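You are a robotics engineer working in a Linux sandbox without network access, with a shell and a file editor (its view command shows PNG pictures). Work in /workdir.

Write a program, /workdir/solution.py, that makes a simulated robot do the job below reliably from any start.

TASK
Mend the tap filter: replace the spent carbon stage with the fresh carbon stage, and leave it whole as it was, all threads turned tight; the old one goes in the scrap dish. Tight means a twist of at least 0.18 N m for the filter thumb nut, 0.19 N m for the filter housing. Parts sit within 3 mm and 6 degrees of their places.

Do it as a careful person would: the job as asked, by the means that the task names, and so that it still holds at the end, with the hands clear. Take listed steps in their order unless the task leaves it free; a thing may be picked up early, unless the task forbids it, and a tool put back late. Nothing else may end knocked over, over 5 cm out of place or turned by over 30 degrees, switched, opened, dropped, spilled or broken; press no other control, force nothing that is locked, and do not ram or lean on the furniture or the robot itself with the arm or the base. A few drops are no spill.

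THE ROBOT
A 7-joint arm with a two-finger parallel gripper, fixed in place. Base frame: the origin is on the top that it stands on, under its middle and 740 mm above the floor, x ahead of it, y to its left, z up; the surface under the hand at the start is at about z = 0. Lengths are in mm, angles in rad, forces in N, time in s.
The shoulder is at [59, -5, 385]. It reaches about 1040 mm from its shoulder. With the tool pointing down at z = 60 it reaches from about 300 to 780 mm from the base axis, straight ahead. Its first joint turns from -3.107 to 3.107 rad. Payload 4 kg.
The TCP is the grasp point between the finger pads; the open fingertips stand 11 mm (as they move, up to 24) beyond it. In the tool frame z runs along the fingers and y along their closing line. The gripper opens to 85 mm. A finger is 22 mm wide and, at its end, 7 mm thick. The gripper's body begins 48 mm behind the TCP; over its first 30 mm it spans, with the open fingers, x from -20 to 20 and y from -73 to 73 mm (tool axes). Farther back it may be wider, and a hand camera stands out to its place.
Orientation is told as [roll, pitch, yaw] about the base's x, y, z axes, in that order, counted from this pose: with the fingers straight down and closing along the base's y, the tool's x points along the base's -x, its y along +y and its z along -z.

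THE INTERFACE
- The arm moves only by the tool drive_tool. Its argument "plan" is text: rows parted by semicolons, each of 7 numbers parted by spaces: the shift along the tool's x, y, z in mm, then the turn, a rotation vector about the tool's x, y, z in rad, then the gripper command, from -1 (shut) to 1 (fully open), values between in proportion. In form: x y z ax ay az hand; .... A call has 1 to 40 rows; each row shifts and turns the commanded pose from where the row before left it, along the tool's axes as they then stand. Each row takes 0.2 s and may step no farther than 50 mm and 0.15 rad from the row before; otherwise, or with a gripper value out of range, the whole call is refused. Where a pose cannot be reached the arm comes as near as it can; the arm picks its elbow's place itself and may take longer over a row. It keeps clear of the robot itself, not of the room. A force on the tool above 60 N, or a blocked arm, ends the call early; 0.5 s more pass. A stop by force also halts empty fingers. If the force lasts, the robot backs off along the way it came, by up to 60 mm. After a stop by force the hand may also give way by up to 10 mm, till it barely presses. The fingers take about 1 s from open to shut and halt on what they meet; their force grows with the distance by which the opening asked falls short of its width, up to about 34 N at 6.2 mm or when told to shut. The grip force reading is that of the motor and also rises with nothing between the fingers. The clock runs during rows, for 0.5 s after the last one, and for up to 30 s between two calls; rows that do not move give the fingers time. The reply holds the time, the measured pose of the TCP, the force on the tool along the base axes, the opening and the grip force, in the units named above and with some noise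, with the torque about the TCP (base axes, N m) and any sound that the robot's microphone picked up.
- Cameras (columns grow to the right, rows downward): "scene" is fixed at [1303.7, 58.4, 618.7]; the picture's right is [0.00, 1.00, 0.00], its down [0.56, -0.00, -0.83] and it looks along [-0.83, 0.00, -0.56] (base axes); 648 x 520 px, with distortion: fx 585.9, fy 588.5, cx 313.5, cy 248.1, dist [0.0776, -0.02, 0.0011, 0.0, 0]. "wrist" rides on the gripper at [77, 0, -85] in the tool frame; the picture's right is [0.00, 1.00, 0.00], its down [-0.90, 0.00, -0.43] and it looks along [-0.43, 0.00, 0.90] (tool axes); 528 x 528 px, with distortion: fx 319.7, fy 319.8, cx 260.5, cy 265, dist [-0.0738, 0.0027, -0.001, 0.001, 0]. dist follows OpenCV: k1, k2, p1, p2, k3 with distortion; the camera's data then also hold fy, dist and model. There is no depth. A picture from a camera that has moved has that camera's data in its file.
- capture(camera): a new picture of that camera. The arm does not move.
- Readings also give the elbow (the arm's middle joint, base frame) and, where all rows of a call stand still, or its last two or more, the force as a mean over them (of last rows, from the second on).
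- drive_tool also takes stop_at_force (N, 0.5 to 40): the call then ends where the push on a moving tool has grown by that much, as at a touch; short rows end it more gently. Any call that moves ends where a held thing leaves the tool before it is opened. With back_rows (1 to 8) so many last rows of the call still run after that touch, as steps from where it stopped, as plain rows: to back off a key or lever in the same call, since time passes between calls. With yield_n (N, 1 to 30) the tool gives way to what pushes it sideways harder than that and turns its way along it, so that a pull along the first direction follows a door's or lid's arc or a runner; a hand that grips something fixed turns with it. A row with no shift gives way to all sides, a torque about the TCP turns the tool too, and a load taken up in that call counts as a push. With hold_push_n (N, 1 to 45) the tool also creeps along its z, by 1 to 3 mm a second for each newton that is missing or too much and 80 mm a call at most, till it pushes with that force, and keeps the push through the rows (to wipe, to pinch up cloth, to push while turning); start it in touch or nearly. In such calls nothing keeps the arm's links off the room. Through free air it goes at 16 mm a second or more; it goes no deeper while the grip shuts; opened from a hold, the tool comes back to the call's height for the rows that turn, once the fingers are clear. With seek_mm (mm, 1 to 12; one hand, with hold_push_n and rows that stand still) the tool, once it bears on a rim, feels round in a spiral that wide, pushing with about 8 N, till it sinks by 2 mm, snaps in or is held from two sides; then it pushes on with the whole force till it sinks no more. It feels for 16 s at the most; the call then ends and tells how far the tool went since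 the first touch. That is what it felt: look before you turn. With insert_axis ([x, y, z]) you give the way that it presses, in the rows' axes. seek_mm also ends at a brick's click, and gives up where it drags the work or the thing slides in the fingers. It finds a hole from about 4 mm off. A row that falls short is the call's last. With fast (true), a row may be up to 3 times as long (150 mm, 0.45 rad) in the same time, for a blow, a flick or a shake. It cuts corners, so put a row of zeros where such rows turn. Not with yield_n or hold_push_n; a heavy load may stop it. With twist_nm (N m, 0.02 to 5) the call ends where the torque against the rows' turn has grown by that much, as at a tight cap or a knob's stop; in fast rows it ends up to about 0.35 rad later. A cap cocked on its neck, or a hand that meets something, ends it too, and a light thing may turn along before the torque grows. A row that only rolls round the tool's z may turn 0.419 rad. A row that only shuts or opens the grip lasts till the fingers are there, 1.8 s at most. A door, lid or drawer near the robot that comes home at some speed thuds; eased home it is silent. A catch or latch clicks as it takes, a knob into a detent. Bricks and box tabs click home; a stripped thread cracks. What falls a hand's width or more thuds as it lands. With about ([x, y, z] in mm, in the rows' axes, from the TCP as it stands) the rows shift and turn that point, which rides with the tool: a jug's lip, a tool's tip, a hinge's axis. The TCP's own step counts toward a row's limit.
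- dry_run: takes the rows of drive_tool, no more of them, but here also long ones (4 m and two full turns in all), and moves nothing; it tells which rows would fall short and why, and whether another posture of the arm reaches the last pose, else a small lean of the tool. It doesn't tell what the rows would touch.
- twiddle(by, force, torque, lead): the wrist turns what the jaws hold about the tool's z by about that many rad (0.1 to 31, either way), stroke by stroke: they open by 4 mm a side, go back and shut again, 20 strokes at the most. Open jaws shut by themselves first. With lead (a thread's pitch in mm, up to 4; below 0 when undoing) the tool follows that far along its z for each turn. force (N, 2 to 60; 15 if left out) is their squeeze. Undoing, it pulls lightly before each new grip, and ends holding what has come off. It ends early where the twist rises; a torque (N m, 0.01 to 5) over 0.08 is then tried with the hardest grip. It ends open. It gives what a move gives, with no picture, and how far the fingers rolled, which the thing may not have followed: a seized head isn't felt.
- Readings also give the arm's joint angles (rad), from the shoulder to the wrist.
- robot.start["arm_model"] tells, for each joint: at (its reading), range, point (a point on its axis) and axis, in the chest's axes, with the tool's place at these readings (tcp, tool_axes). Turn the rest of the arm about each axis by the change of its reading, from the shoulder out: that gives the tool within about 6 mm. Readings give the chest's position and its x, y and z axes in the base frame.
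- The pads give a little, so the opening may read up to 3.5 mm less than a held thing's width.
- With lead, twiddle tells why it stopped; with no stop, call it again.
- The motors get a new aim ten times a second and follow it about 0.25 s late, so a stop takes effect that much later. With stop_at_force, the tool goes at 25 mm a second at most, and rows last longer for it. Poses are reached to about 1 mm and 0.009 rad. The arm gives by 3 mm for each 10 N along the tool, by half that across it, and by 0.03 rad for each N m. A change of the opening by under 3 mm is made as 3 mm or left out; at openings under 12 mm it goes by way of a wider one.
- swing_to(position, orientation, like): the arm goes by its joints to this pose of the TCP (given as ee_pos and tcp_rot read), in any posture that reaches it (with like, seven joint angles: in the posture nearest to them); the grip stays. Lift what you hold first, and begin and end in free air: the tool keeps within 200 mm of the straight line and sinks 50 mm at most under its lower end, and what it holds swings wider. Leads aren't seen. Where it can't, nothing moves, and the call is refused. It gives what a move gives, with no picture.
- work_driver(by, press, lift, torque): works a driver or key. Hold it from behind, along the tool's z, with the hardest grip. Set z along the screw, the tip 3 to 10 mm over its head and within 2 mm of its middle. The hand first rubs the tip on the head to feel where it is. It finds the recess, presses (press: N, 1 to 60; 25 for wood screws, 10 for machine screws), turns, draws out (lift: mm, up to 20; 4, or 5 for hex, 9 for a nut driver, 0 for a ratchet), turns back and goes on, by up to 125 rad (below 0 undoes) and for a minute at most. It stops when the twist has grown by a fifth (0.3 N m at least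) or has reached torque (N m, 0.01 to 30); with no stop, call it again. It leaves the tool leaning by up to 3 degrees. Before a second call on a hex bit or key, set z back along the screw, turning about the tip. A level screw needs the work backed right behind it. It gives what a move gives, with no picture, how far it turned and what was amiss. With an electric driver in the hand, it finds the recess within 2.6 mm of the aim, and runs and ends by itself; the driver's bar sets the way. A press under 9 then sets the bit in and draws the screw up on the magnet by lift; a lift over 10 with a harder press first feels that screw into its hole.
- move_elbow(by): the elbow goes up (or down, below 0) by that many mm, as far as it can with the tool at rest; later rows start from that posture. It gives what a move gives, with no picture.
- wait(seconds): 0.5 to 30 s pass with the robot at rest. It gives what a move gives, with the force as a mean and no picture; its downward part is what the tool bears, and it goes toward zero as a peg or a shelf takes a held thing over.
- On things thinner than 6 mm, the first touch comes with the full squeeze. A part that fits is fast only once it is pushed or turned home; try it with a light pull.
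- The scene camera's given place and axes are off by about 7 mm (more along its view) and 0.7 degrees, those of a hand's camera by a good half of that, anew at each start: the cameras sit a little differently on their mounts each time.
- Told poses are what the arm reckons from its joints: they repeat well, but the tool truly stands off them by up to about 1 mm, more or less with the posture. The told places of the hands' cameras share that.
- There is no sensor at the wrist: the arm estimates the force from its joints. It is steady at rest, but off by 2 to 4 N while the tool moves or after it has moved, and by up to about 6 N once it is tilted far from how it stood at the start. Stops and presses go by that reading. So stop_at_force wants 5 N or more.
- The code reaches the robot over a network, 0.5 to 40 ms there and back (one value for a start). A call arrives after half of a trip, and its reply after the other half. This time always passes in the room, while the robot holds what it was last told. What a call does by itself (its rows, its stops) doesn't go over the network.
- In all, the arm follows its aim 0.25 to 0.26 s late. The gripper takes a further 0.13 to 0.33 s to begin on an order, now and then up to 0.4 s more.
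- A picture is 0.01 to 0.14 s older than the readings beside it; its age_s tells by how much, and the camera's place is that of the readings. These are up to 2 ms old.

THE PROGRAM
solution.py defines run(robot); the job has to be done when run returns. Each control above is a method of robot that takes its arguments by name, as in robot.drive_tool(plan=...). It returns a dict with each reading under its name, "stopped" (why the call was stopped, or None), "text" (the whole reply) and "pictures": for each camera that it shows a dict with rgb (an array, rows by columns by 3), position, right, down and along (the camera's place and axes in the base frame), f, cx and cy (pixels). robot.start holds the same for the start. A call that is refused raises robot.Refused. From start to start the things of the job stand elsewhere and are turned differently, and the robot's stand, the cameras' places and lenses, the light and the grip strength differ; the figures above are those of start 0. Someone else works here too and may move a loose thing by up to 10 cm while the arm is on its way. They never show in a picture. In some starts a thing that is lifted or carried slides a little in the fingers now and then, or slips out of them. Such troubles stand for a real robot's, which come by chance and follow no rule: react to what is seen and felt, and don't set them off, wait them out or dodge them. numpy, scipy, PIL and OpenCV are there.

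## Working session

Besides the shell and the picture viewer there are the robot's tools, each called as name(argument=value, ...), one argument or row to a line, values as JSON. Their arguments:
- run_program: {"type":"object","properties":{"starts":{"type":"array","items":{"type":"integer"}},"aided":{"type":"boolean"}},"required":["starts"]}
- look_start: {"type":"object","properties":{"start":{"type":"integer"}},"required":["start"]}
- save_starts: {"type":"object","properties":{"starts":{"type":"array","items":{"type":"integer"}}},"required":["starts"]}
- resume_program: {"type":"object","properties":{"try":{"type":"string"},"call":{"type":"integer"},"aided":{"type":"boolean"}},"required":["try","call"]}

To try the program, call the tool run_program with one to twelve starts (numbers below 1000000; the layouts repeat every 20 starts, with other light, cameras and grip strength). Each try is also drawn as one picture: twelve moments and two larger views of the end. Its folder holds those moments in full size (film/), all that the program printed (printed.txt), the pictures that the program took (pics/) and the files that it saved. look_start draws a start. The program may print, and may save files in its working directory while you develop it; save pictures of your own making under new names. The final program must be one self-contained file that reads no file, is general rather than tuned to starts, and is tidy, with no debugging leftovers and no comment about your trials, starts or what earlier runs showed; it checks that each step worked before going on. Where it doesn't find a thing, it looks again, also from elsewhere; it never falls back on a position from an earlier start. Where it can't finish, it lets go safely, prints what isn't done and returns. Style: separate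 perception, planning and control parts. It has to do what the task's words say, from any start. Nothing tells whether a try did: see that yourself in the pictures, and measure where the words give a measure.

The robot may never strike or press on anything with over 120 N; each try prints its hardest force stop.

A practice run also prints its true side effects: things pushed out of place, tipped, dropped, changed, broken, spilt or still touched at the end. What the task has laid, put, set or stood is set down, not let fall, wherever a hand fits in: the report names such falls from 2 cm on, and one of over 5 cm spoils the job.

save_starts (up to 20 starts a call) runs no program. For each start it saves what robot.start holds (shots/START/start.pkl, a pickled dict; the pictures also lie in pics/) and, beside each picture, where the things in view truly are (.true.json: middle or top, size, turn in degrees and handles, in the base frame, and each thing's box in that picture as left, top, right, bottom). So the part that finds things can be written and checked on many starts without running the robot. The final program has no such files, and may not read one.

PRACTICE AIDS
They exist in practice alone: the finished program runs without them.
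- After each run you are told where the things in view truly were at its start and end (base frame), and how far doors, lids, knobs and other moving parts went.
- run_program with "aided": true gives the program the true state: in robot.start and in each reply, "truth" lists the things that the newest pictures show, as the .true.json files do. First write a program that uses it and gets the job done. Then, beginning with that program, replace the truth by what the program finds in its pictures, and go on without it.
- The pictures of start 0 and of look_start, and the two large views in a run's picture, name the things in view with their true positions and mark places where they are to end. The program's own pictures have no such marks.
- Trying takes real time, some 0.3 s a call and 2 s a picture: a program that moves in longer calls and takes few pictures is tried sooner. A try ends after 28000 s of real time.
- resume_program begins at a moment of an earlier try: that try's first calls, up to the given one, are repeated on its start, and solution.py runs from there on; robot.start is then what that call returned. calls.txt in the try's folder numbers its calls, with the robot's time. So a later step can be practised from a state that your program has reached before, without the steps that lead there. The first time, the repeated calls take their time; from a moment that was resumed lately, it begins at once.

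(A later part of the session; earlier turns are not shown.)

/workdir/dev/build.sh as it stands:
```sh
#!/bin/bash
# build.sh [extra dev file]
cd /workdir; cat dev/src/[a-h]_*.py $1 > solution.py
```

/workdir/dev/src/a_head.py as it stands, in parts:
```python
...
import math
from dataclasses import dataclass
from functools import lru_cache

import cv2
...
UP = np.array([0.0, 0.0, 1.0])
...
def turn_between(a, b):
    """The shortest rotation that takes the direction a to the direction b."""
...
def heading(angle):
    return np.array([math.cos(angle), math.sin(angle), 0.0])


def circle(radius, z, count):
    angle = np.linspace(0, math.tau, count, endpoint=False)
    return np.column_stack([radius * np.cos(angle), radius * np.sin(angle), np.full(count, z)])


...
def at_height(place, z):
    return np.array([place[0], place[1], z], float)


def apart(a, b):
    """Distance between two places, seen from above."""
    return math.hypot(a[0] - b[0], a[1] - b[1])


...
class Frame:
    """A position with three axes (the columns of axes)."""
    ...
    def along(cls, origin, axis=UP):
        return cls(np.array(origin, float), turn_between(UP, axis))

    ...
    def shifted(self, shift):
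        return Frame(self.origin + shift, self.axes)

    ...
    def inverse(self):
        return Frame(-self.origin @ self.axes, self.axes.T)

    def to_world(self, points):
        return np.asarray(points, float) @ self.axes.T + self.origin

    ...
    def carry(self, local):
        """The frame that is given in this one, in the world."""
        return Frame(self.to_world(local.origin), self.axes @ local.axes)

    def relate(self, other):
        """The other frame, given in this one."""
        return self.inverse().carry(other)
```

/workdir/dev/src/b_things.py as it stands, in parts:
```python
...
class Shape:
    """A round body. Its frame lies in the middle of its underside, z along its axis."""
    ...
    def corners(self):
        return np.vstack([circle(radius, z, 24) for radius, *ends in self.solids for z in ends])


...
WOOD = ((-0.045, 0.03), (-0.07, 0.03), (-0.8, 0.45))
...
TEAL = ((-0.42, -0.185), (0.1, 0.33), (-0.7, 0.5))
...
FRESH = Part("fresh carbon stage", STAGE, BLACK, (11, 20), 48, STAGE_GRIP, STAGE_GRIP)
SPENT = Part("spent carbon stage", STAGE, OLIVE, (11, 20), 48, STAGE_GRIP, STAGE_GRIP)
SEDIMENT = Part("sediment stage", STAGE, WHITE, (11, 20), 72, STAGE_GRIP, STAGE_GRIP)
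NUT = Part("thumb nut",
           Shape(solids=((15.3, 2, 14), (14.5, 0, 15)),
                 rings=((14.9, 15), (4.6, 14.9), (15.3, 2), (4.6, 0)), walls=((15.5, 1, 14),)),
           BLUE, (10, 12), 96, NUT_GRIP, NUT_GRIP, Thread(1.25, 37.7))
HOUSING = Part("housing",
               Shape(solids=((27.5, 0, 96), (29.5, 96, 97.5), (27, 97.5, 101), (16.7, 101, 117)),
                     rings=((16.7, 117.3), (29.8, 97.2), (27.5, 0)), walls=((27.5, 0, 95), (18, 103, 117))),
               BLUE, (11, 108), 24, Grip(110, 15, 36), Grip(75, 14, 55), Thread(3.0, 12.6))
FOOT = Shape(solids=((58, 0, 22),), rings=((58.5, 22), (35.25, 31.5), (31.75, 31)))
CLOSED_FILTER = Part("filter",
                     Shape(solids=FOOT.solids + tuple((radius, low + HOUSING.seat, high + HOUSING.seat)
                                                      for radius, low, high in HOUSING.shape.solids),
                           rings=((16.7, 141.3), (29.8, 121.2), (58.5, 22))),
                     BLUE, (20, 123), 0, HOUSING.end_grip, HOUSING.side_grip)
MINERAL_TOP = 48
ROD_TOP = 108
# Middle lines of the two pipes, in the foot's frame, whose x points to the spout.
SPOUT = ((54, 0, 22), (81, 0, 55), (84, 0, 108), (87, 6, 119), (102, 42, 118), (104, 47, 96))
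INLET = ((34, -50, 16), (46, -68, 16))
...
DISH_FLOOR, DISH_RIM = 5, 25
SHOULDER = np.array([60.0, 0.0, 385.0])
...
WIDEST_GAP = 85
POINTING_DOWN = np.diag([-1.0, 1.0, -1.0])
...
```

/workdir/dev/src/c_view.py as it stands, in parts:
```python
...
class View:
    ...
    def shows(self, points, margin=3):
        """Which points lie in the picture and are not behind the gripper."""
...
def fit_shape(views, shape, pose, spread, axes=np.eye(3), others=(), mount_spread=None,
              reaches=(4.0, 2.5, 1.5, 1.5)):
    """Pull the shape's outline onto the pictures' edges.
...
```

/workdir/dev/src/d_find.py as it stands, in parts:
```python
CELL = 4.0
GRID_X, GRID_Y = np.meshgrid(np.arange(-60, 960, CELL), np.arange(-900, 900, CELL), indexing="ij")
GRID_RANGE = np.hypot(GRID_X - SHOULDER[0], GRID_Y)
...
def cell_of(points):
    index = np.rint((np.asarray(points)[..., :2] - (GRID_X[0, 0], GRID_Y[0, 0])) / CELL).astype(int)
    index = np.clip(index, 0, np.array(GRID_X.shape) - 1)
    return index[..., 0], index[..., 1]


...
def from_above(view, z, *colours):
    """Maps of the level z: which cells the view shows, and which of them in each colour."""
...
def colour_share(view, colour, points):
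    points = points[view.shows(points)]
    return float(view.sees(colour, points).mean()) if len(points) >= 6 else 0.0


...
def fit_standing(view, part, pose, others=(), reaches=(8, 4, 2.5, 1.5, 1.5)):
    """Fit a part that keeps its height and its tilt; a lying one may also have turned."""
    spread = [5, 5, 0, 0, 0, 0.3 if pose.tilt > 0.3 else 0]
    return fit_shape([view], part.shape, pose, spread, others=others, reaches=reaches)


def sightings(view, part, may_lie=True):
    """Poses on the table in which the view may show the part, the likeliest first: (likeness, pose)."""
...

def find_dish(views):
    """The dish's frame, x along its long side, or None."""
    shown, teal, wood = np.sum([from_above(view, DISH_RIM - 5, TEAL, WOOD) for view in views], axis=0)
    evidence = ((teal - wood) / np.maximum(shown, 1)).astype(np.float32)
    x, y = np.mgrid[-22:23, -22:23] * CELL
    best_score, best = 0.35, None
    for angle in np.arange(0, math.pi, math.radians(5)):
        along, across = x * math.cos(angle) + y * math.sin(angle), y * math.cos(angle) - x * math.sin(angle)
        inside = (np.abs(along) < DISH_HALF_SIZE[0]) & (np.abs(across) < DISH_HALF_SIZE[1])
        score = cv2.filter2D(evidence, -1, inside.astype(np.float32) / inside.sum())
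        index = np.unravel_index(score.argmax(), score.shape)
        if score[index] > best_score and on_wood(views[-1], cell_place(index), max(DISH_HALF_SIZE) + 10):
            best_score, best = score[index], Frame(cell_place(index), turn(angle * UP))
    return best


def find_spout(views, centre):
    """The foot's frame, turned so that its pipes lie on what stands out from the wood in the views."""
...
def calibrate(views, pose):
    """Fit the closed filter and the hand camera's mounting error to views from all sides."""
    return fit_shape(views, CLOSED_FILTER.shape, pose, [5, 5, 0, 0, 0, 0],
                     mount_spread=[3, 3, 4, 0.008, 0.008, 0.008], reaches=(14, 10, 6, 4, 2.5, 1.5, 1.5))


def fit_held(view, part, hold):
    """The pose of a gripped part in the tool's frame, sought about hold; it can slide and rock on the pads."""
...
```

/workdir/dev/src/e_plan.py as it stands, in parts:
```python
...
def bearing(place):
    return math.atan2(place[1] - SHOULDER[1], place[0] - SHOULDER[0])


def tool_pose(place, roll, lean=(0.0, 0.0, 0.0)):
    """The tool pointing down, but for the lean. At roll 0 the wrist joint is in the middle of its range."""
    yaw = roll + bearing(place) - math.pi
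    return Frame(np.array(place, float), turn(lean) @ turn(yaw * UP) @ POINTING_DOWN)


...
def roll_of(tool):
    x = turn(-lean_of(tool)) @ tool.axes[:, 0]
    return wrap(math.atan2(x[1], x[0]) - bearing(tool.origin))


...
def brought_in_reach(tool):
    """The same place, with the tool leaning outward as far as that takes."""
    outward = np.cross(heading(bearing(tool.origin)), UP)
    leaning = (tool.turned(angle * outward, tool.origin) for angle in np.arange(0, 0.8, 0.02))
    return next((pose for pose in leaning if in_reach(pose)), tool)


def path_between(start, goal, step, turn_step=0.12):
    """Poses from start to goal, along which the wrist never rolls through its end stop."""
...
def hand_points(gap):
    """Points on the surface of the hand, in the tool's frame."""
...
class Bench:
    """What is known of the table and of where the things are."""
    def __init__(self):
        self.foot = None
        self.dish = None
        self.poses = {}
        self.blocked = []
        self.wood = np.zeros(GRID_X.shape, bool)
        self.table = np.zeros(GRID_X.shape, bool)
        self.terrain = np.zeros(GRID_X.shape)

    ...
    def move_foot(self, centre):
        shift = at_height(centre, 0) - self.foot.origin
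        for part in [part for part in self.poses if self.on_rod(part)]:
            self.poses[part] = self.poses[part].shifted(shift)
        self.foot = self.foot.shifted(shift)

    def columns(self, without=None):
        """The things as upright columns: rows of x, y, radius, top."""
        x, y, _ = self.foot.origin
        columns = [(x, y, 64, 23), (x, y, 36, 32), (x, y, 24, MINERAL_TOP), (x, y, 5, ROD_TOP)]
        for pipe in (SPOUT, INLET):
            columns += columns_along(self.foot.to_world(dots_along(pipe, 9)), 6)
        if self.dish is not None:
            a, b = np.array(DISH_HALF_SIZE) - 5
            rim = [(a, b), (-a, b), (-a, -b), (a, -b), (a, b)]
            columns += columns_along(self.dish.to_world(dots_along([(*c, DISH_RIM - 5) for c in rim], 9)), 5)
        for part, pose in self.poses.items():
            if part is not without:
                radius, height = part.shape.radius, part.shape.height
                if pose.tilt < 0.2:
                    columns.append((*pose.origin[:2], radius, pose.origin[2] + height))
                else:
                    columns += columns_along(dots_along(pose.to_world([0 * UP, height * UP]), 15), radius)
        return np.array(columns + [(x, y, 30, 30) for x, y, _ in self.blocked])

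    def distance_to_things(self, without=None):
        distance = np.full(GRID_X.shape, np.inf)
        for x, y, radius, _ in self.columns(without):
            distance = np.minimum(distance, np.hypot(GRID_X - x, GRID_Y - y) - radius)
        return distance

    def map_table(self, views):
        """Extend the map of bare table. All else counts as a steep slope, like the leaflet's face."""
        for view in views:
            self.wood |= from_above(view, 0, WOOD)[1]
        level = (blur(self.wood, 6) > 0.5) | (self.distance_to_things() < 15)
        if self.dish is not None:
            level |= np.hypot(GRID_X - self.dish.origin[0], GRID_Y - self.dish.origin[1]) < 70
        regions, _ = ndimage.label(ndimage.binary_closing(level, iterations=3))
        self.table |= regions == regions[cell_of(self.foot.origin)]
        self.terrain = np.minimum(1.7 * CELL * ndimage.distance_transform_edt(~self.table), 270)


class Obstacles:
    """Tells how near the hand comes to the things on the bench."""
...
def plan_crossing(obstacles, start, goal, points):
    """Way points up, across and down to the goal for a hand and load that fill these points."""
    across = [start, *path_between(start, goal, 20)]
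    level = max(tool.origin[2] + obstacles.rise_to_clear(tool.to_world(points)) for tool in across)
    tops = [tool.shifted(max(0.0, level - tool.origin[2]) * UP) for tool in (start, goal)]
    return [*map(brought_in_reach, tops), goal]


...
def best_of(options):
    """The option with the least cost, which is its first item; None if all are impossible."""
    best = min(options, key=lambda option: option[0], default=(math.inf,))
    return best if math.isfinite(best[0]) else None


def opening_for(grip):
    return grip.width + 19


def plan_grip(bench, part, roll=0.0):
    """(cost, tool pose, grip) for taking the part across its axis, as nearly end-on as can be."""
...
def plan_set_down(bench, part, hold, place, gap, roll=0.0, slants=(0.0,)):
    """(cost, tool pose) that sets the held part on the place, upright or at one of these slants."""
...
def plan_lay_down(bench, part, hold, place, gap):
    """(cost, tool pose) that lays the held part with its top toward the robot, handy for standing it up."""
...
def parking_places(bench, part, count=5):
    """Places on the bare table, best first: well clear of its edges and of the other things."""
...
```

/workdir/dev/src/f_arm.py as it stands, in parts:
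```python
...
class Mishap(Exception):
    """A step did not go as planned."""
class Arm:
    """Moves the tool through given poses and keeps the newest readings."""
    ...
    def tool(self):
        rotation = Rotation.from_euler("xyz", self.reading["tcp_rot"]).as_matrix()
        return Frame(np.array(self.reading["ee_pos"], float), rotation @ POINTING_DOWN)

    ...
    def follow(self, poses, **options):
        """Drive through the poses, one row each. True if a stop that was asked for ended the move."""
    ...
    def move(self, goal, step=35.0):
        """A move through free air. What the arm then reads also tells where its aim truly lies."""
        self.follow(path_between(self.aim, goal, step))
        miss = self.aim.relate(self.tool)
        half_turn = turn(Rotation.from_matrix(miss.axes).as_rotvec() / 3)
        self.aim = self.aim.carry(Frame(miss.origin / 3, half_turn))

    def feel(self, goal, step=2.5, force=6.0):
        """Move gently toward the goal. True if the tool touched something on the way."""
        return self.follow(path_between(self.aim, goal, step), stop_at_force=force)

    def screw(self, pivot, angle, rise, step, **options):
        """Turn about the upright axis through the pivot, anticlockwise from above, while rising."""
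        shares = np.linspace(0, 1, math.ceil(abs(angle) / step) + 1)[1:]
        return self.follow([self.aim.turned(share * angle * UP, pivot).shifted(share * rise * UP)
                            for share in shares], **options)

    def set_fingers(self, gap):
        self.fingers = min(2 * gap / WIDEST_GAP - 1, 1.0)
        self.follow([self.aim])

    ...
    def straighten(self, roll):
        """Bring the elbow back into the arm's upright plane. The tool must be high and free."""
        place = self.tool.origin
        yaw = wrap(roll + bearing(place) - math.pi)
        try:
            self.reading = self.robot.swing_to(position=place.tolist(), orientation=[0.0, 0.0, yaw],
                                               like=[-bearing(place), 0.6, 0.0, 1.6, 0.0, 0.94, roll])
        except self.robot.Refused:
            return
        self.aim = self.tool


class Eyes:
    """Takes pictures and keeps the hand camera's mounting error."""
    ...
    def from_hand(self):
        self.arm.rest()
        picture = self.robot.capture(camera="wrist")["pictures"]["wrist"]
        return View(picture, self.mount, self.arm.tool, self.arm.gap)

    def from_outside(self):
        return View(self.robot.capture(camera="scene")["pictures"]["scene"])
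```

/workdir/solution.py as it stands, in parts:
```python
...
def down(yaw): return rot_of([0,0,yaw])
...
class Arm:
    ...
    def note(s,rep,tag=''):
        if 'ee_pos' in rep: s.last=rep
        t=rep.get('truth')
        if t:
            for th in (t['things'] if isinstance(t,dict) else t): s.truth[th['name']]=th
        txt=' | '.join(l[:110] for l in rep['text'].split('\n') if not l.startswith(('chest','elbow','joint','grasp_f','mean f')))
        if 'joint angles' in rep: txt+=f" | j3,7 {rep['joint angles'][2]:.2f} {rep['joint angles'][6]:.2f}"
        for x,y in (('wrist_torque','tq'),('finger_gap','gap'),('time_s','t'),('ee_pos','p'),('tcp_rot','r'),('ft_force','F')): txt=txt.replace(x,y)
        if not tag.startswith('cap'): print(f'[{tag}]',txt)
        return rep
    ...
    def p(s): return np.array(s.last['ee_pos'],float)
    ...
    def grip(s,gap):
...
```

```bash
cd /workdir && python3 - <<'E'
s=open('dev/src/f_arm.py').read()
s=s.replace('like=[-bearing(place)','like=[bearing(place)')
i,j=s.index('    def screw('),s.index('    def set_fingers')
s=s[:i]+'''    def screw(self, angle, rise, step, about=None, **options):
        """Turn anticlockwise, as seen from above, and rise: along the tool's own axis or that of a frame."""
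        pivot, axis = (self.aim.origin, -self.aim.axis) if about is None else (about.origin, about.axis)
        shares = np.linspace(0, 1, max(1, math.ceil(abs(angle) / step)) + 1)[1:]
        return self.follow([self.aim.turned(share * angle * axis, pivot).shifted(share * rise * axis)
                            for share in shares], **options)

    def rise(self, height):
        """A short step up or down, after which the tool rests so that the force reads true."""
        self.follow([self.aim.shifted(height * UP)] * 3)

'''+s[j:]
open('dev/src/f_arm.py','w').write(s)
s=open('dev/src/d_find.py').read()
s=s.replace('np.arange(-60, 960, CELL)','np.arange(-500, 960, CELL)')
s=s.replace('''def find_dish(views):''','''def fit_foot(view, foot, others, reaches=(6, 3, 2, 1.5)):
    return fit_shape([view], FOOT, foot, [5, 5, 0, 0, 0, 0], others=others, reaches=reaches)


def find_foot(view, foot):
    """The best fit of the foot within a hand's width of where it was."""
    shifts = [(x, y, 0) for x in range(-120, 121, 20) for y in range(-120, 121, 20) if math.hypot(x, y) < 125]
    fits = [fit_foot(view, foot.shifted(shift), [(CORE, foot.shifted(shift))], (14, 7, 3, 1.5)) for shift in shifts]
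    return max(fits, key=lambda fit: fit.support)


def find_dish(views):''')
open('dev/src/d_find.py','w').write(s)
s=open('dev/src/b_things.py').read()
s=s.replace('''ROD_TOP = 108
''','''ROD_TOP = 108
CORE = Shape(solids=((24, 22, MINERAL_TOP), (5, 22, 95), (3.5, 22, ROD_TOP)), rings=())
''')
open('dev/src/b_things.py','w').write(s)
s=open('dev/src/e_plan.py').read()
s=s.replace('''    def columns(self, without=None):''','''    def bodies(self, without=None):
        """The shapes that can hide something from a camera, each with its pose."""
        return [(CORE, self.foot)] + [(part.shape, pose) for part, pose in self.poses.items() if part is not without]

    def columns(self, without=None):''')
open('dev/src/e_plan.py','w').write(s)
E
cat > dev/src/g_job.py <<'E'
class Scout:
    """Carries the hand camera about and keeps the bench's record true."""

    SURE = 0.5

    def __init__(self, arm, eyes, bench):
        self.arm, self.eyes, self.bench = arm, eyes, bench

    def travel(self, goal, part=None, hold=None):
        """Go to the goal by way of a height that clears everything, also with a part in the hand."""
        points = hand_points(round(self.arm.gap))
        if part is not None:
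            points = np.vstack([points, hold.to_world(part.shape.corners())])
        for pose in plan_crossing(Obstacles(self.bench, part), self.arm.aim, goal, points):
            if np.linalg.norm(pose.origin - self.arm.aim.origin) > 1 or pose is goal:
                self.arm.move(pose, 35.0 if part is None else 22.0)

    def look_down_on(self, place, height, roll):
        goal = brought_in_reach(tool_pose(at_height(place, height), roll))
        if self.bench.foot is None:
            self.arm.move(goal)
        else:
            self.travel(goal)
        return self.eyes.from_hand()

    def look_round(self, place, height):
        """Three views of the place from three sides."""
        side = math.copysign(2.0, roll_of(self.arm.aim))
        return [self.look_down_on(place, height, roll) for roll in (side, 0.0, -side)]

    def lookouts(self, near):
        """Ever more views in which to seek something that was last near that place."""
        yield self.look_down_on(near, 300, np.clip(roll_of(self.arm.aim), -2, 2))
        yield self.eyes.from_outside()
        for roll in (2.0, 0.0, -2.0):
            yield self.look_down_on(near, 330, roll)
        for aside in (0.45, -0.45):
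            yield self.look_down_on(SHOULDER + 480 * heading(bearing(near) + aside), 350, 0.0)
            yield self.eyes.from_outside()

    def tidy_posture(self):
        if abs(self.arm.reading["joint angles"][2]) > 0.9:
            place = SHOULDER + min(apart(self.arm.aim.origin, SHOULDER), 640) * heading(bearing(self.arm.aim.origin))
            self.travel(tool_pose(at_height(place, 330), roll_of(self.arm.aim)))
            self.arm.straighten(0.0)

    def survey(self):
        """Find the filter, calibrate the hand camera on it, then find the other things."""
        self.bench.foot = None
        self.arm.set_fingers(WIDEST_GAP)
        self.arm.move(self.arm.aim.shifted(max(0.0, 345 - self.arm.aim.origin[2]) * UP))
        self.arm.straighten(math.copysign(2.0, self.arm.reading["joint angles"][6]))
        views = self.find_filter()
        self.bench.poses = {part: self.bench.seated(part) for part in (SPENT, SEDIMENT, NUT, HOUSING)}
        self.bench.map_table(views)
        self.search(FRESH, self.bench.foot.origin, [self.eyes.from_outside(), *views])
        self.search_dish(self.bench.foot.origin, [self.eyes.from_outside(), *views])

    def find_filter(self):
        for view in chain([self.eyes.from_outside()], self.lookouts(self.arm.aim.origin)):
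            for score, rough in sightings(view, CLOSED_FILTER, may_lie=False)[:2]:
                views = self.study_filter(rough.origin) if score > 0.3 else None
                if views:
                    return views
        raise Mishap("the filter is nowhere to be seen")

    def study_filter(self, place):
        """Measure the filter and the camera's mounting. Returns the views taken, or None if it isn't there."""
        view = self.look_down_on(place, 330, math.copysign(2.0, roll_of(self.arm.aim)))
        seen = sightings(view, CLOSED_FILTER, may_lie=False)
        if not seen or seen[0][0] < 0.25:
            return None
        high = self.look_round(seen[0][1].origin, 300)
        rough = calibrate(high, seen[0][1])
        if rough.support < 0.6:
            return None
        views = high + self.look_round(rough.pose.origin, 185)
        fit = calibrate(views, rough.pose)
        if fit.support < 0.7:
            return None
        self.eyes.mount[:] = fit.mount
        self.bench.foot = find_spout(views, fit.pose.origin)
        return views

    def track_foot(self, view, also_hidden_by=()):
        """Correct the foot's place from a close view. False if the view doesn't show it there."""
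        fit = fit_foot(view, self.bench.foot, [*self.bench.bodies(), *also_hidden_by])
        if fit.support > 0.4:
            self.bench.move_foot(fit.pose.origin)
        return fit.support > 0.4

    def search_foot(self):
        for view in self.lookouts(self.bench.foot.origin):
            if view.tool is not None:
                fit = find_foot(view, self.bench.foot)
                if fit.support > 0.4:
                    self.bench.move_foot(fit.pose.origin)
                    views = self.look_round(fit.pose.origin, 280)
                    self.bench.foot = find_spout(views, self.bench.foot.origin)
                    self.bench.map_table(views)
                    return
        raise Mishap("the filter's foot is nowhere to be seen")

    def track(self, part, view):
        """Correct the part's pose from a close view. False if the view doesn't show it there."""
        if self.bench.on_rod(part) and not self.track_foot(view):
            self.search_foot()
            return False
        fit = fit_standing(view, part, self.bench.poses[part], self.bench.bodies(without=part))
        found = likeness(view, part, fit) > self.SURE
        if found:
            self.bench.poses[part] = fit.pose
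        return found

    def candidates(self, part, view):
        """(likeness, pose) for the places where the part may have come to rest, the likeliest first."""
        found = sightings(view, part)
        for guess in self.bench.resting_places(part):
            if view.shows(guess.origin[None])[0]:
                fit = fit_standing(view, part, guess, self.bench.bodies(without=part))
                found.append((likeness(view, part, fit), fit.pose))
        return sorted(found, key=lambda item: -item[0])

    def search(self, part, near, views=()):
        """Seek the part in ever more views, and make sure of what they suggest from close by."""
        self.bench.poses.pop(part, None)
        tried = []
        for view in chain(views, self.lookouts(near)):
            for score, rough in self.candidates(part, view):
                if score > 0.35 and all(apart(rough.origin, place) > 40 for place in tried[-4:]):
                    tried.append(rough.origin)
                    if self.confirm(part, rough):
                        return
        raise Mishap(f"the {part.name} is nowhere to be seen")

    def confirm(self, part, rough):
        middle = rough.to_world(part.shape.height / 2 * UP)
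        if self.bench.terrain[cell_of(middle)] > 60 and self.bench.seen[cell_of(middle)]:
            return False
        view = self.look_down_on(middle, middle[2] + 180, np.clip(roll_of(self.arm.aim), -1.5, 1.5))
        self.bench.map_table([view])
        found = self.candidates(part, view)
        if not found or found[0][0] < self.SURE or apart(found[0][1].origin, middle) > 150:
            return False
        self.bench.poses[part] = found[0][1]
        self.bench.map_table([])
        return True

    def search_dish(self, near, views=()):
        for view in chain(views, self.lookouts(near)):
            rough = find_dish([view])
            if rough is not None:
                close = self.look_down_on(rough.origin, 230, np.clip(roll_of(self.arm.aim), -1.5, 1.5))
                dish = find_dish([close])
                if dish is not None:
                    self.bench.dish = dish
                    self.bench.map_table([close])
                    return
        raise Mishap("the scrap dish is nowhere to be seen")


class Worker:
    """Handles the parts: grips, carries, sets down and screws, and checks each of these."""

    ATTEMPTS = 7
    HOVER = 50
    SWEEP = 1.7         # the wrist rolls this far to either side in a stroke
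    PULL = 2.0          # the arm is a spring: an aim this far ahead pulls with about 6 N
    TIGHT = 0.3

    def __init__(self, robot):
        self.arm = Arm(robot)
        self.eyes = Eyes(robot, self.arm)
        self.bench = Bench()
        self.scout = Scout(self.arm, self.eyes, self.bench)
        self.held = None
        self.hold = None        # the held part's pose in the tool's frame
        self.hold_seen = None   # the same as the camera saw it
        self.grip = None

    # Steps of the job

    def survey(self):
        for _ in range(2):
            try:
                return self.scout.survey()
            except Mishap as mishap:
                print(f"Survey: {mishap}.")
        raise Mishap("the things of the job were not all found")

    def bring(self, part, deliver):
        """Take the part and deliver it; after a mishap, find it and begin again."""
        for _ in range(self.ATTEMPTS):
            try:
                self.pick(part)
                return deliver()
            except Mishap as mishap:
                print(f"{part.name.capitalize()}: {mishap}.")
                self.let_go()
        raise Mishap(f"too many mishaps with the {part.name}")

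    def withdraw(self):
        self.scout.travel(brought_in_reach(tool_pose(at_height(self.arm.aim.origin, 320), 0.0)))

    def let_go(self):
        """Leave the hand empty and in free air. What it still holds is set down."""
        if self.held is not None and self.is_holding():
            try:
                return self.put_aside()
            except Mishap:
                self.lower_and_open()
        self.note_release()
        self.arm.set_fingers(max(self.arm.gap, 50) + 12)
        self.arm.move(brought_in_reach(self.arm.aim.shifted(max(0.0, 200 - self.arm.aim.origin[2]) * UP)), 15.0)

    def lower_and_open(self):
        with suppress(Mishap):
            if self.is_holding():
                self.arm.feel(Frame(at_height(self.arm.aim.origin, 20), self.arm.aim.axes), 4.0)

    # Taking

    def is_holding(self):
        self.arm.rest()
        return self.arm.fingers == -1 and abs(self.arm.gap - self.grip.width) < 5

    def pick(self, part):
        """Grip the part end-on and free it. One that can't be gripped so is first stood up elsewhere."""
        for _ in range(4):
            self.take(part)
            if self.bench.on_rod(part):
                self.draw_off_rod()
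            del self.bench.poses[part]
            if self.hold.axis[2] < -0.995:
                return
            self.put_aside()
        raise Mishap("it does not come to stand upright")

    def hover_over(self, part):
        """Bring the open fingers over the part as it is seen now. Returns the pose in which to shut them."""
        self.scout.tidy_posture()
        for _ in range(5):
            expected = self.bench.poses[part]
            on_rod = self.bench.on_rod(part)
            plan = plan_grip(self.bench, part, -self.SWEEP if on_rod and part.thread else 0.0)
            if plan is None:
                self.scout.search(part, expected.origin)
                continue
            _, goal, self.grip = plan
            hover = max(self.HOVER, 160 - goal.origin[2] if on_rod else 0) * UP
            self.arm.set_fingers(opening_for(self.grip))
            self.scout.travel(brought_in_reach(goal.shifted(hover)))
            if not self.scout.track(part, self.eyes.from_hand()):
                self.scout.search(part, self.bench.poses[part].origin)
            elif apart(self.bench.poses[part].origin, expected.origin) < 10:
                goal = self.bench.poses[part].carry(expected.relate(goal))
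                self.arm.move(goal.shifted(self.HOVER * UP))
                return goal
        raise Mishap("the fingers find no way to it")

    def take(self, part):
        if part not in self.bench.poses:
            self.scout.search(part, self.arm.aim.origin)
        goal = self.hover_over(part)
        if self.arm.feel(goal, 5.0, 9.0):
            raise Mishap("the hand met something on its way down")
        view = self.eyes.from_hand()
        expected = self.bench.poses[part]
        fit = fit_standing(view, part, expected, self.bench.bodies(without=part))
        if fit.support < 0.35 or apart(fit.pose.origin, expected.origin) > 4:
            raise Mishap("it has been moved")
        self.arm.set_fingers(0)
        if not self.is_holding():
            raise Mishap("the fingers missed it")
        view = self.eyes.from_hand()
        fit = fit_standing(view, part, fit.pose, self.bench.bodies(without=part), (5, 2.5, 1.5))
        hold = view.tool.relate(fit.pose)
        self.held, self.hold = part, hold
        self.hold_seen = fit_held(view, part, hold).pose

    def draw_off_rod(self):
        if self.held.thread is not None:
            self.unscrew()
        bottom = self.arm.aim.carry(self.hold).origin[2]
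        self.arm.move(brought_in_reach(self.arm.aim.shifted((ROD_TOP + 12 - bottom) * UP)), 10.0)

    def check_hold(self, view):
        """Follow how the part has slid in the fingers since it was gripped."""
        fit = fit_held(view, self.held, self.hold_seen)
        if fit.support < 0.35:
            raise Mishap("it no longer sits in the fingers as it did")
        self.hold = fit.pose.carry(self.hold_seen.relate(self.hold))
        self.hold_seen = fit.pose

    # Threads

    def comes_free(self):
        """Try the gripped part with a light pull. If its thread holds it, the pull is taken back."""
        self.arm.rise(2 * self.PULL)
        lag = self.arm.aim.origin[2] - self.arm.tool.origin[2]
        if lag - 0.3 * self.arm.lift_force < 3.0:
            return True
        self.arm.rise(-2 * self.PULL)
        return False

    def regrip(self, roll, height):
        """Open, roll the wrist round the rod's axis and shut again with the TCP at that height."""
        self.arm.set_fingers(self.grip.width + 12)
        self.arm.screw(roll - roll_of(self.arm.aim), 0.0, 0.4)
        self.scout.track_foot(self.eyes.from_hand())
        self.arm.move(tool_pose(at_height(self.bench.foot.origin, height), roll))
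        self.arm.set_fingers(0)
        if not self.is_holding():
            raise Mishap("the fingers missed it")
        self.hold = self.hold_seen = Frame(np.array([0, 0, self.grip.height + self.grip.depth]), POINTING_DOWN)

    def unscrew(self):
        """Undo under a light pull, for the thread lets go at its end only when it is pulled."""
        thread, height = self.held.thread, self.arm.aim.origin[2]
        turned = 0.5
        self.arm.screw(turned, thread.rise(turned), 0.06)
        while turned < 1.3 * thread.turn + 4:
            angle = self.SWEEP - roll_of(self.arm.aim)
            self.arm.rise(self.PULL)
            self.arm.screw(angle, thread.rise(angle), 0.25)
            self.arm.rise(-self.PULL)
            turned += angle
            if self.comes_free():
                return
            self.regrip(-self.SWEEP, height + thread.rise(min(turned, thread.turn)))
        self.arm.set_fingers(opening_for(self.grip))
        raise Mishap("it does not come off its thread")

    def screw_down(self):
        """Start the thread with a light push, run it down and turn it tight."""
        part = self.held
        thread, turned = part.thread, roll_of(self.arm.aim) + self.SWEEP
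        self.arm.screw(-turned, 0.0, 0.14, about=self.arm.aim.carry(self.hold), hold_push_n=5.0)
        self.arm.aim = Frame(at_height(self.arm.aim.origin, self.arm.tool.origin[2] - 1.5), self.arm.aim.axes)
        self.arm.rise(1.5)
        if self.comes_free():
            raise Mishap("its thread did not take")
        self.bench.poses[part] = self.bench.seated(part)
        seated = part.seat + self.grip.height + self.grip.depth
        while turned < 1.3 * thread.turn + 4:
            if roll_of(self.arm.aim) < 0.1 - self.SWEEP:
                self.regrip(self.SWEEP, seated + thread.rise(max(thread.turn - turned, 0.0)))
            before = roll_of(self.arm.aim)
            quick = min(before + self.SWEEP, thread.turn - 3 - turned)
            angle, step = (quick, 0.25) if quick > 0.5 else (0.42, 0.07)
            self.arm.screw(-angle, -thread.rise(angle), step, twist_nm=self.TIGHT)
            turned += before - roll_of(self.arm.aim)
            if self.turns_tight():
                return
        self.arm.set_fingers(opening_for(self.grip))
        raise Mishap("it does not turn tight")

    def turns_tight(self):
        """Where the part resists, turn on in small steps. True once it bears the full twist at rest."""
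        for _ in range(8):
            self.arm.rest()
            if self.arm.twist < 0.15:
                return False
            if self.arm.twist > self.TIGHT:
                return True
            self.arm.screw(-0.04, 0.0, 0.02)
        return False

    # Putting down

    def lower_onto(self, goal, slack):
        """Lower the held part toward the goal. True if it comes to rest less than slack above it."""
        self.arm.follow(path_between(self.arm.aim, goal.shifted(0 * UP), 99)[:0])
        near = goal.shifted(12 * UP)
        if self.arm.aim.origin[2] > near.origin[2] and self.arm.feel(near, 4.0, 7.0):
            return False
        touched = self.arm.feel(goal.shifted(-6 * UP), 2.0)
        return touched and self.arm.tool.origin[2] < goal.origin[2] + slack

    def note_release(self):
        if self.held is not None and self.held not in self.bench.poses:
            self.bench.last_place = self.arm.aim.origin
        self.held = None

    def release(self, pose=None):
        """Open, rise and see that the part rests where it was put."""
        part = self.held
        self.bench.poses[part] = pose or self.arm.tool.carry(self.hold)
        self.arm.set_fingers(self.grip.width + 13)
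        self.held = None
        self.arm.move(self.arm.aim.shifted(self.HOVER * UP), 12.0)
        return self.scout.track(part, self.eyes.from_hand())

    def put_aside(self):
        """Set the held part down on the bare table, upright if the grip allows."""
        part, gap = self.held, self.grip.width + 13
        for place in parking_places(self.bench, part):
            slants = (0.0,) if part is HOUSING else (0.0, 0.2, 0.45, 0.7)
            plan = plan_set_down(self.bench, part, self.hold, place, gap, slants=slants)
            pose = Frame.along(place)
            if plan is None and self.hold.axis[2] > -0.5:
                plan, pose = plan_lay_down(self.bench, part, self.hold, place, gap), None
            if plan is None:
                continue
            self.scout.travel(plan[1].shifted(25 * UP), part, self.hold)
            before = self.hold
            self.check_hold(self.eyes.from_hand())
            goal = plan[1].carry(before).carry(self.hold.inverse())
            if self.lower_onto(goal, 6):
                if not self.release(pose):
                    self.scout.search(part, place)
                return
            self.bench.blocked.append(place)
        raise Mishap("there is no free place to set it down")

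    def put_in_dish(self):
        part, gap = self.held, self.grip.width + 13
        for _ in range(3):
            dish = self.bench.dish
            places = [dish.to_world([x, y, DISH_FLOOR]) for x in (0, -14, 14) for y in (0, -8, 8)]
            plans = [plan_set_down(self.bench, part, self.hold, place, gap, slants=(0, 0.1, 0.2, 0.3, 0.45))
                     for place in places]
            plan = best_of([(plan[0] + 0.05 * apart(place, dish.origin), plan[1], place)
                            for plan, place in zip(plans, places) if plan])
            if plan is None:
                raise Mishap("the hand finds no way into the dish")
            _, goal, place = plan
            self.scout.travel(brought_in_reach(goal.shifted(110 * UP)), part, self.hold)
            view = self.eyes.from_hand()
            if colour_share(view, TEAL, dish.to_world(circle(45, 15, 40))) > 0.6:
                self.arm.move(goal.shifted(40 * UP), 15.0)
                if not self.lower_onto(goal, 8):
                    raise Mishap("it met something above the dish's floor")
                if not self.release(Frame.along(place)):
                    raise Mishap("it is not seen in the dish")
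                return
            self.put_aside()
            self.scout.search_dish(dish.origin)
            self.pick(part)
        raise Mishap("the dish keeps being moved")

    def lower_onto_rod(self):
        """Slide the held part down the rod till it rests on the stack or on the start of its thread."""
        part, thread = self.held, self.held.thread
        rest = part.seat + (thread.rise(thread.turn) if thread else 0)
        plan = plan_set_down(self.bench, part, self.hold, at_height(self.bench.foot.origin, rest),
                             self.grip.width + 13, self.SWEEP if thread else 0.0)
        if plan is None:
            raise Mishap("the hand finds no way to the rod")
        axes = plan[1].carry(self.hold).axes
        self.scout.travel(plan[1].shifted((ROD_TOP + 12 - rest) * UP), part, self.hold)
        for offset in (np.zeros(3), np.zeros(3), *circle(1.4, 0, 5), *circle(2.8, 0, 7)):
            view = self.eyes.from_hand()
            self.check_hold(view)
            if not self.scout.track_foot(view, [(part.shape, view.tool.carry(self.hold))]):
                raise Mishap("the filter has been moved")
            axes = turn_between(axes[:, 2], UP) @ axes
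            goal = Frame(at_height(self.bench.foot.origin, rest) + offset, axes).carry(self.hold.inverse())
            self.arm.move(Frame(at_height(goal.origin, self.arm.aim.origin[2]), goal.axes))
            if self.lower_onto(goal, 2.7 if part is NUT else 4):
                return
            self.arm.move(self.arm.aim.shifted(6 * UP))
        raise Mishap("it does not go onto the rod")

    def put_on_rod(self):
        part = self.held
        self.lower_onto_rod()
        if part.thread is not None:
            self.screw_down()
        if not self.release(self.bench.seated(part)):
            raise Mishap("it is not seen in its place")


# ----------------------------------------------------------------------------
# The job
# ----------------------------------------------------------------------------

def run(robot):
    worker = Worker(robot)
    steps = [("find the filter, the fresh stage and the dish", worker.survey),
             ("take off the housing", partial(worker.bring, HOUSING, worker.put_aside)),
             ("take off the thumb nut", partial(worker.bring, NUT, worker.put_aside)),
             ("take off the sediment stage", partial(worker.bring, SEDIMENT, worker.put_aside)),
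             ("put the spent stage in the dish", partial(worker.bring, SPENT, worker.put_in_dish)),
             ("put the fresh stage in", partial(worker.bring, FRESH, worker.put_on_rod)),
             ("put the sediment stage back", partial(worker.bring, SEDIMENT, worker.put_on_rod)),
             ("screw the thumb nut tight", partial(worker.bring, NUT, worker.put_on_rod)),
             ("screw the housing tight", partial(worker.bring, HOUSING, worker.put_on_rod)),
             ("take the hand away", worker.withdraw)]
    for done, (_, step) in enumerate(steps):
        try:
            step()
        except (Mishap, robot.Refused) as trouble:
            print(f"Stopped: {trouble}.")
            print("Not done: " + "; ".join(name for name, _ in steps[done:]) + ".")
            with suppress(Mishap, robot.Refused):
                worker.let_go()
            return
    print("The filter is mended.")
E
python3 - <<'E'
s=open('/workdir/dev/src/a_head.py').read()
s=s.replace('from dataclasses import dataclass\nfrom functools import lru_cache\n','from contextlib import suppress\nfrom dataclasses import dataclass\nfrom functools import lru_cache, partial\nfrom itertools import chain\n')
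open('/workdir/dev/src/a_head.py','w').write(s)
s=open('/workdir/dev/src/e_plan.py').read()
s=s.replace('''        self.wood = np.zeros(GRID_X.shape, bool)
''','''        self.seen = np.zeros(GRID_X.shape, bool)
        self.wood = np.zeros(GRID_X.shape, bool)
''')
s=s.replace('''            self.wood |= from_above(view, 0, WOOD)[1]
''','''            seen, wood = from_above(view, 0, WOOD)
            self.seen |= seen
            self.wood |= wood
''')
s=s.replace('''    def bodies(self, without=None):''','''    def resting_places(self, part):
        """Poses, other than on the table, in which a part that was dropped may stand."""
        below = [pose.origin[2] + other.shape.height for other, pose in self.poses.items()
                 if self.on_rod(other) and other is not part]
        level = part.seat if part is HOUSING else max(below, default=MINERAL_TOP)
        if part.thread is not None:
            level += part.thread.rise(part.thread.turn)
        return [Frame.along(at_height(self.foot.origin, level))]

    def bodies(self, without=None):''')
open('/workdir/dev/src/e_plan.py','w').write(s)
s=open('/workdir/dev/src/g_job.py').read()
s=s.replace("        self.arm.follow(path_between(self.arm.aim, goal.shifted(0 * UP), 99)[:0])\n","")
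s=s.replace('''    def note_release(self):
        if self.held is not None and self.held not in self.bench.poses:
            self.bench.last_place = self.arm.aim.origin
        self.held = None

''','').replace('        self.note_release()\n','        self.held = None\n')
open('/workdir/dev/src/g_job.py','w').write(s)
E
cat > dev/z_dev.py <<'E'


# ======== development hooks (not part of the final file) ========
import json as _json, sys as _sys, traceback as _tb, pickle as _pk, builtins as _b
_LOG=[]; _PICS=[]; _T={}; _ST={'t':0,'n':0}
def _log(*a): _LOG.append(f"{_ST['n']:4d} {_ST['t']:6.1f} "+' '.join(str(x) for x in a))
def _r(v,n=1): return np.round(np.asarray(v,float),n).tolist()
def print(*a): _log('PRINT',*a); _b.print(f"[{_ST['n']} {_ST['t']:.0f}s]",*a)
def _who():
    f=_sys._getframe(2); out=[]
    while f and len(out)<3:
        n=f.f_code.co_name
        if n not in ('follow','w','run','_run','call','bring'): out.append(n)
        f=f.f_back
    return '<'.join(out)
class _Robot:
    def __init__(s,r): s._r=r; s.start=r.start; s.Refused=r.Refused; s.last=r.start
    def __getattr__(s,name):
        f=getattr(s._r,name)
        def call(**k):
            try: rep=f(**k)
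            except s.Refused as e: _log('REFUSED',name,_who(),str(e)[:300],str(k)[:200]); raise
            _ST['n']+=1
            for t in rep.get('truth') or []: _T[t['name']]=t
            if 'ee_pos' in rep:
                s.last=rep; _ST['t']=rep['time_s']; q=rep['joint angles']
                extra=[l[:140] for l in rep['text'].split('\n') if l.startswith(('out of','sound','stopped','the tool'))]
                _log(name[:5],_who(),'p',rep['ee_pos'],'r',rep['tcp_rot'],'F',_r(rep.get('mean force',rep['ft_force'])),'tq',rep['wrist_torque'][2],'g',rep['finger_gap'],'j',_r([q[2],q[6]]),{a:b for a,b in k.items() if a not in('plan','seconds','position','orientation','like')} or '',*extra)
            else:
                l=s.last; _PICS.append(dict(n=_ST['n'],who=_who(),cam=k.get('camera'),p=l['ee_pos'],rpy=l['tcp_rot'],gap=l['finger_gap'],truth=dict(_T))); _log('PIC',len(_PICS)-1,_who())
            return rep
        return call
_NAMES={'housing':'filter housing','thumb nut':'filter thumb nut'}
def _wrapf(name,fmt):
    f=globals()[name]
    def w(*a,**k):
        r=f(*a,**k); _log('  '+name,fmt(r,*a)); return r
    globals()[name]=w
def _wrapm(cls,name,fmt):
    f=getattr(cls,name)
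    def w(s,*a,**k):
        r=f(s,*a,**k); _log('  '+name,fmt(s,r,*a)); return r
    setattr(cls,name,w)
def _tr(part):
    t=_T.get(_NAMES.get(part.name,part.name)); return '' if not t else f"T {t['centre']} tilt {t['tilt']} yaw {t['yaw']}"
def _fr(f): return f'{_r(f.origin)} ax {_r(f.axis,3)}'
_wrapf('calibrate',lambda r,*a:f'{r.support:.2f} {_r(r.pose.origin)} {_r(r.mount,4)}')
_wrapf('fit_held',lambda r,v,p,h:f'{p.name} {r.support:.2f} {_fr(r.pose)} {_tr(p)}')
_wrapf('find_spout',lambda r,*a:round(math.degrees(math.atan2(r.axes[1,0],r.axes[0,0]))-90)%360)
_wrapf('find_dish',lambda r,*a:r and _r(r.origin))
_wrapm(Scout,'candidates',lambda s,r,p,v:f'{p.name} '+'; '.join(f'{l:.2f} {_fr(q)}' for l,q in r[:3])+' '+_tr(p))
_f0=fit_foot
def fit_foot(*a):
    r=_f0(*a); _ST['foot']=r.support; return r
_l0=likeness
def likeness(v,p,f):
    r=_l0(v,p,f); _ST['like']=(round(r,2),round(f.support,2)); return r
_wrapm(Scout,'track_foot',lambda s,r,*a:f"{_ST['foot']:.2f} {_r(s.bench.foot.origin)} T {_T.get('mineral stage',{}).get('centre')} {_T.get('filter foot',{}).get('yaw')}")
_wrapm(Scout,'track',lambda s,r,p,v:f"{p.name} {r} {_ST.get('like')} {_fr(s.bench.poses[p])} {_tr(p)}")
_wrapm(Worker,'comes_free',lambda s,r:r)
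_wrapm(Worker,'check_hold',lambda s,r,v:_fr(s.hold))
_wrapm(Worker,'take',lambda s,r,p:_fr(s.hold))
_wrapm(Worker,'lower_onto',lambda s,r,g,sl:f'{r} goal {_r(g.origin)} at {_r(s.arm.tool.origin)}')
_i0=Worker.__init__
def _init(s,r): _i0(s,r); _ST['w']=s
Worker.__init__=_init
_run=run
def run(robot):
    try: _run(_Robot(robot))
    except Exception: _b.print(_tb.format_exc()[-900:])
    finally:
        open('log.txt','w').write('\n'.join(_LOG)+'\n'); _json.dump(_PICS,open('log.json','w'))
        w=_ST['w']; b=w.bench; _json.dump(w.eyes.mount.tolist(),open('mount.json','w'))
        im=np.dstack([b.table*120+b.seen*60,b.wood*120+b.seen*60,b.seen*60]).astype(np.uint8)
        if b.foot is not None: im[b.distance_to_things()<0]=(0,0,255)
        cv2.imwrite('map.png',im[::-1,::-1])
E
dev/build.sh dev/z_dev.py; python3 -c "exec(open('solution.py').read())"; wc -l dev/src/*
```

```text
  110 dev/src/a_head.py
  116 dev/src/b_things.py
  196 dev/src/c_view.py
  144 dev/src/d_find.py
  271 dev/src/e_plan.py
  114 dev/src/f_arm.py
  493 dev/src/g_job.py
 1444 total
```

run_program(
  starts=[0,9,10,11],
  aided=true,
)

```text
start 0: the program ran to its end; ended at 654 s after 479 calls; force stops 0; side effects: none; picture: runs/015_start0/film.png
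truly, at the start (base frame, mm): filter foot middle [514.0, 173.0, 62.0], turned -48.0 degrees; mineral stage middle [495.0, 160.0, 36.0], turned -48.0 degrees; fresh carbon stage middle [672.0, -2.0, 12.0], turned -101.0 degrees; sediment stage middle [495.0, 160.0, 84.0], turned -48.0 degrees; filter thumb nut middle [495.0, 160.0, 103.0], turned -48.0 degrees; filter housing middle [495.0, 160.0, 83.0], turned -48.0 degrees; spent carbon stage middle [495.0, 160.0, 60.0], turned -48.0 degrees; filter scrap top [758.0, 174.0, 5.0], turned -36.0 degrees; leaflet middle [577.0, 444.0, 133.0], turned 9.0 degrees
truly, at the end (base frame, mm): filter foot middle [337.0, 215.0, 62.0], turned -166.0 degrees; mineral stage middle [335.0, 238.0, 36.0], turned -164.0 degrees; fresh carbon stage middle [672.0, -2.0, 12.0], turned -101.0 degrees; sediment stage middle [335.0, 237.0, 84.0], turned -137.0 degrees; filter thumb nut middle [335.0, 237.0, 111.0], turned 117.0 degrees; filter housing middle [463.0, -36.0, 59.0], turned -78.0 degrees; spent carbon stage middle [335.0, 238.0, 60.0], turned -164.0 degrees; filter scrap top [758.0, 174.0, 5.0], turned -36.0 degrees; scrap dish middle [758.0, 174.0, 13.0], turned -36.0 degrees
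[155 212s] Thumb nut: the arm fell short of its aim.
[176 243s] Thumb nut: the arm fell short of its aim.
[198 279s] Thumb nut: the arm fell short of its aim.
[220 314s] Thumb nut: the arm fell short of its aim.
[319 444s] Thumb nut: the arm fell short of its aim.
[417 589s] Thumb nut: the fingers find no way to it.
[475 650s] Thumb nut: the fingers find no way to it.
[477 652s] Stopped: too many mishaps with the thumb nut.
[477 652s] Not done: take off the thumb nut; take off the sediment stage; put the spent stage in the dish; put the fresh stage in; put the sediment stage back; screw the thumb nut tight; screw the housing tight; take the hand away.

start 9: the program ran to its end; ended at 709 s after 562 calls; force stops 1, the hardest at 88 N; side effects: none; picture: runs/015_start9/film.png
truly, at the start (base frame, mm): filter foot middle [605.0, -190.0, 62.0], turned 141.0 degrees; mineral stage middle [622.0, -175.0, 36.0], turned 141.0 degrees; fresh carbon stage middle [401.0, -236.0, 12.0], turned -51.0 degrees; sediment stage middle [622.0, -175.0, 84.0], turned 141.0 degrees; filter housing middle [622.0, -175.0, 83.0], turned 141.0 degrees; spent carbon stage middle [622.0, -175.0, 60.0], turned 141.0 degrees; filter scrap top [345.0, -121.0, 5.0], turned 144.0 degrees; scrap dish middle [345.0, -121.0, 13.0], turned 144.0 degrees
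truly, at the end (base frame, mm): filter foot middle [513.0, -296.0, 62.0], turned -99.0 degrees; mineral stage middle [491.0, -289.0, 36.0], turned -99.0 degrees; fresh carbon stage middle [401.0, -236.0, 12.0], turned -51.0 degrees; sediment stage middle [491.0, -289.0, 84.0], turned -99.0 degrees; filter thumb nut middle [491.0, -289.0, 107.0], turned 180.0 degrees; filter housing middle [558.0, 17.0, 59.0], turned 124.0 degrees; spent carbon stage middle [491.0, -289.0, 60.0], turned -99.0 degrees; filter scrap top [345.0, -121.0, 5.0], turned 144.0 degrees; scrap dish middle [345.0, -121.0, 13.0], turned 144.0 degrees
[131 172s] Thumb nut: the arm fell short of its aim.
[155 208s] Thumb nut: the arm fell short of its aim.
[204 272s] Thumb nut: the arm fell short of its aim.
[380 520s] Thumb nut: the fingers find no way to it.
[422 561s] Thumb nut: the fingers find no way to it.
[476 613s] Thumb nut: the fingers find no way to it.
[558 705s] Thumb nut: the fingers find no way to it.
[560 707s] Stopped: too many mishaps with the thumb nut.
[560 707s] Not done: take off the thumb nut; take off the sediment stage; put the spent stage in the dish; put the fresh stage in; put the sediment stage back; screw the thumb nut tight; screw the housing tight; take the hand away.

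start 10: the program ran to its end; ended at 956 s after 787 calls; force stops 1, the hardest at 67 N; side effects: none; picture: runs/015_start10/film.png
truly, at the start (base frame, mm): filter foot middle [386.0, 299.0, 62.0], turned 60.0 degrees; mineral stage middle [404.0, 284.0, 36.0], turned 60.0 degrees; fresh carbon stage middle [459.0, 447.0, 12.0], turned 91.0 degrees; sediment stage middle [404.0, 284.0, 84.0], turned 60.0 degrees; filter housing middle [404.0, 284.0, 83.0], turned 60.0 degrees; spent carbon stage middle [404.0, 284.0, 60.0], turned 60.0 degrees; filter scrap top [606.0, 580.0, 5.0], turned 82.0 degrees; leaflet middle [209.0, 621.0, 133.0], turned 38.0 degrees; scrap dish middle [606.0, 580.0, 13.0], turned 82.0 degrees
truly, at the end (base frame, mm): filter foot middle [418.0, 151.0, 62.0], turned -34.0 degrees; mineral stage middle [402.0, 134.0, 36.0], turned -34.0 degrees; fresh carbon stage middle [459.0, 447.0, 12.0], turned 91.0 degrees; sediment stage middle [402.0, 134.0, 84.0], turned -34.0 degrees; filter thumb nut middle [402.0, 134.0, 107.0], turned -167.0 degrees; filter housing middle [597.0, 251.0, 59.0], turned -15.0 degrees; spent carbon stage middle [402.0, 134.0, 60.0], turned -34.0 degrees; filter scrap top [606.0, 580.0, 5.0], turned 82.0 degrees; scrap dish middle [606.0, 580.0, 13.0], turned 82.0 degrees
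[167 227s] Thumb nut: the arm fell short of its aim.
[329 444s] Thumb nut: the fingers find no way to it.
[446 575s] Thumb nut: the fingers find no way to it.
[530 665s] Thumb nut: the fingers find no way to it.
[606 745s] Thumb nut: the fingers find no way to it.
[689 850s] Thumb nut: the thumb nut is nowhere to be seen.
[783 952s] Thumb nut: the fingers find no way to it.
[785 954s] Stopped: too many mishaps with the thumb nut.
[785 954s] Not done: take off the thumb nut; take off the sediment stage; put the spent stage in the dish; put the fresh stage in; put the sediment stage back; screw the thumb nut tight; screw the housing tight; take the hand away.

start 11: the program ran to its end; ended at 1407 s after 1139 calls; force stops 0; side effects: none; picture: runs/015_start11/film.png
truly, at the start (base frame, mm): filter foot middle [634.0, -238.0, 62.0], turned -179.0 degrees; mineral stage middle [638.0, -215.0, 36.0], turned -179.0 degrees; fresh carbon stage middle [464.0, -102.0, 12.0], turned -108.0 degrees; sediment stage middle [638.0, -215.0, 84.0], turned -179.0 degrees; filter thumb nut middle [638.0, -215.0, 103.0], turned -179.0 degrees; filter housing middle [638.0, -215.0, 83.0], turned -179.0 degrees; spent carbon stage middle [638.0, -215.0, 60.0], turned -179.0 degrees; filter scrap top [345.0, -36.0, 5.0], turned 104.0 degrees; leaflet middle [355.0, -411.0, 133.0], turned 145.0 degrees; scrap dish middle [345.0, -36.0, 13.0], turned 104.0 degrees
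truly, at the end (base frame, mm): filter foot middle [622.0, -224.0, 62.0], turned -178.0 degrees; mineral stage middle [625.0, -201.0, 36.0], turned -178.0 degrees; fresh carbon stage middle [625.0, -202.0, 60.0], turned 33.0 degrees; sediment stage middle [625.0, -201.0, 84.0], turned 173.0 degrees; filter thumb nut middle [624.0, -195.0, 110.0], turned -48.0 degrees; filter housing middle [596.0, -15.0, 59.0], turned 135.0 degrees; spent carbon stage middle [344.0, -36.0, 17.0], turned 92.0 degrees; filter scrap top [345.0, -36.0, 5.0], turned 104.0 degrees; scrap dish middle [345.0, -36.0, 13.0], turned 104.0 degrees
[131 172s] Thumb nut: the arm fell short of its aim.
[182 240s] Thumb nut: the arm fell short of its aim.
[218 291s] Thumb nut: the arm fell short of its aim.
[290 394s] Thumb nut: the arm fell short of its aim.
[399 535s] Spent carbon stage: the spent carbon stage is nowhere to be seen.
[438 583s] Spent carbon stage: the spent carbon stage is nowhere to be seen.
[482 633s] Spent carbon stage: the spent carbon stage is nowhere to be seen.
[605 756s] Fresh carbon stage: it does not go onto the rod.
[698 871s] Thumb nut: its thread did not take.
[735 920s] Thumb nut: its thread did not take.
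[783 983s] Thumb nut: the arm fell short of its aim.
[958 1222s] Thumb nut: the arm fell short of its aim.
[1006 1268s] Thumb nut: the fingers find no way to it.
[1073 1338s] Thumb nut: the fingers find no way to it.
[1135 1403s] Thumb nut: the fingers find no way to it.
[1137 1406s] Stopped: too many mishaps with the thumb nut.
[1137 1406s] Not done: screw the thumb nut tight; screw the housing tight; take the hand away.
```

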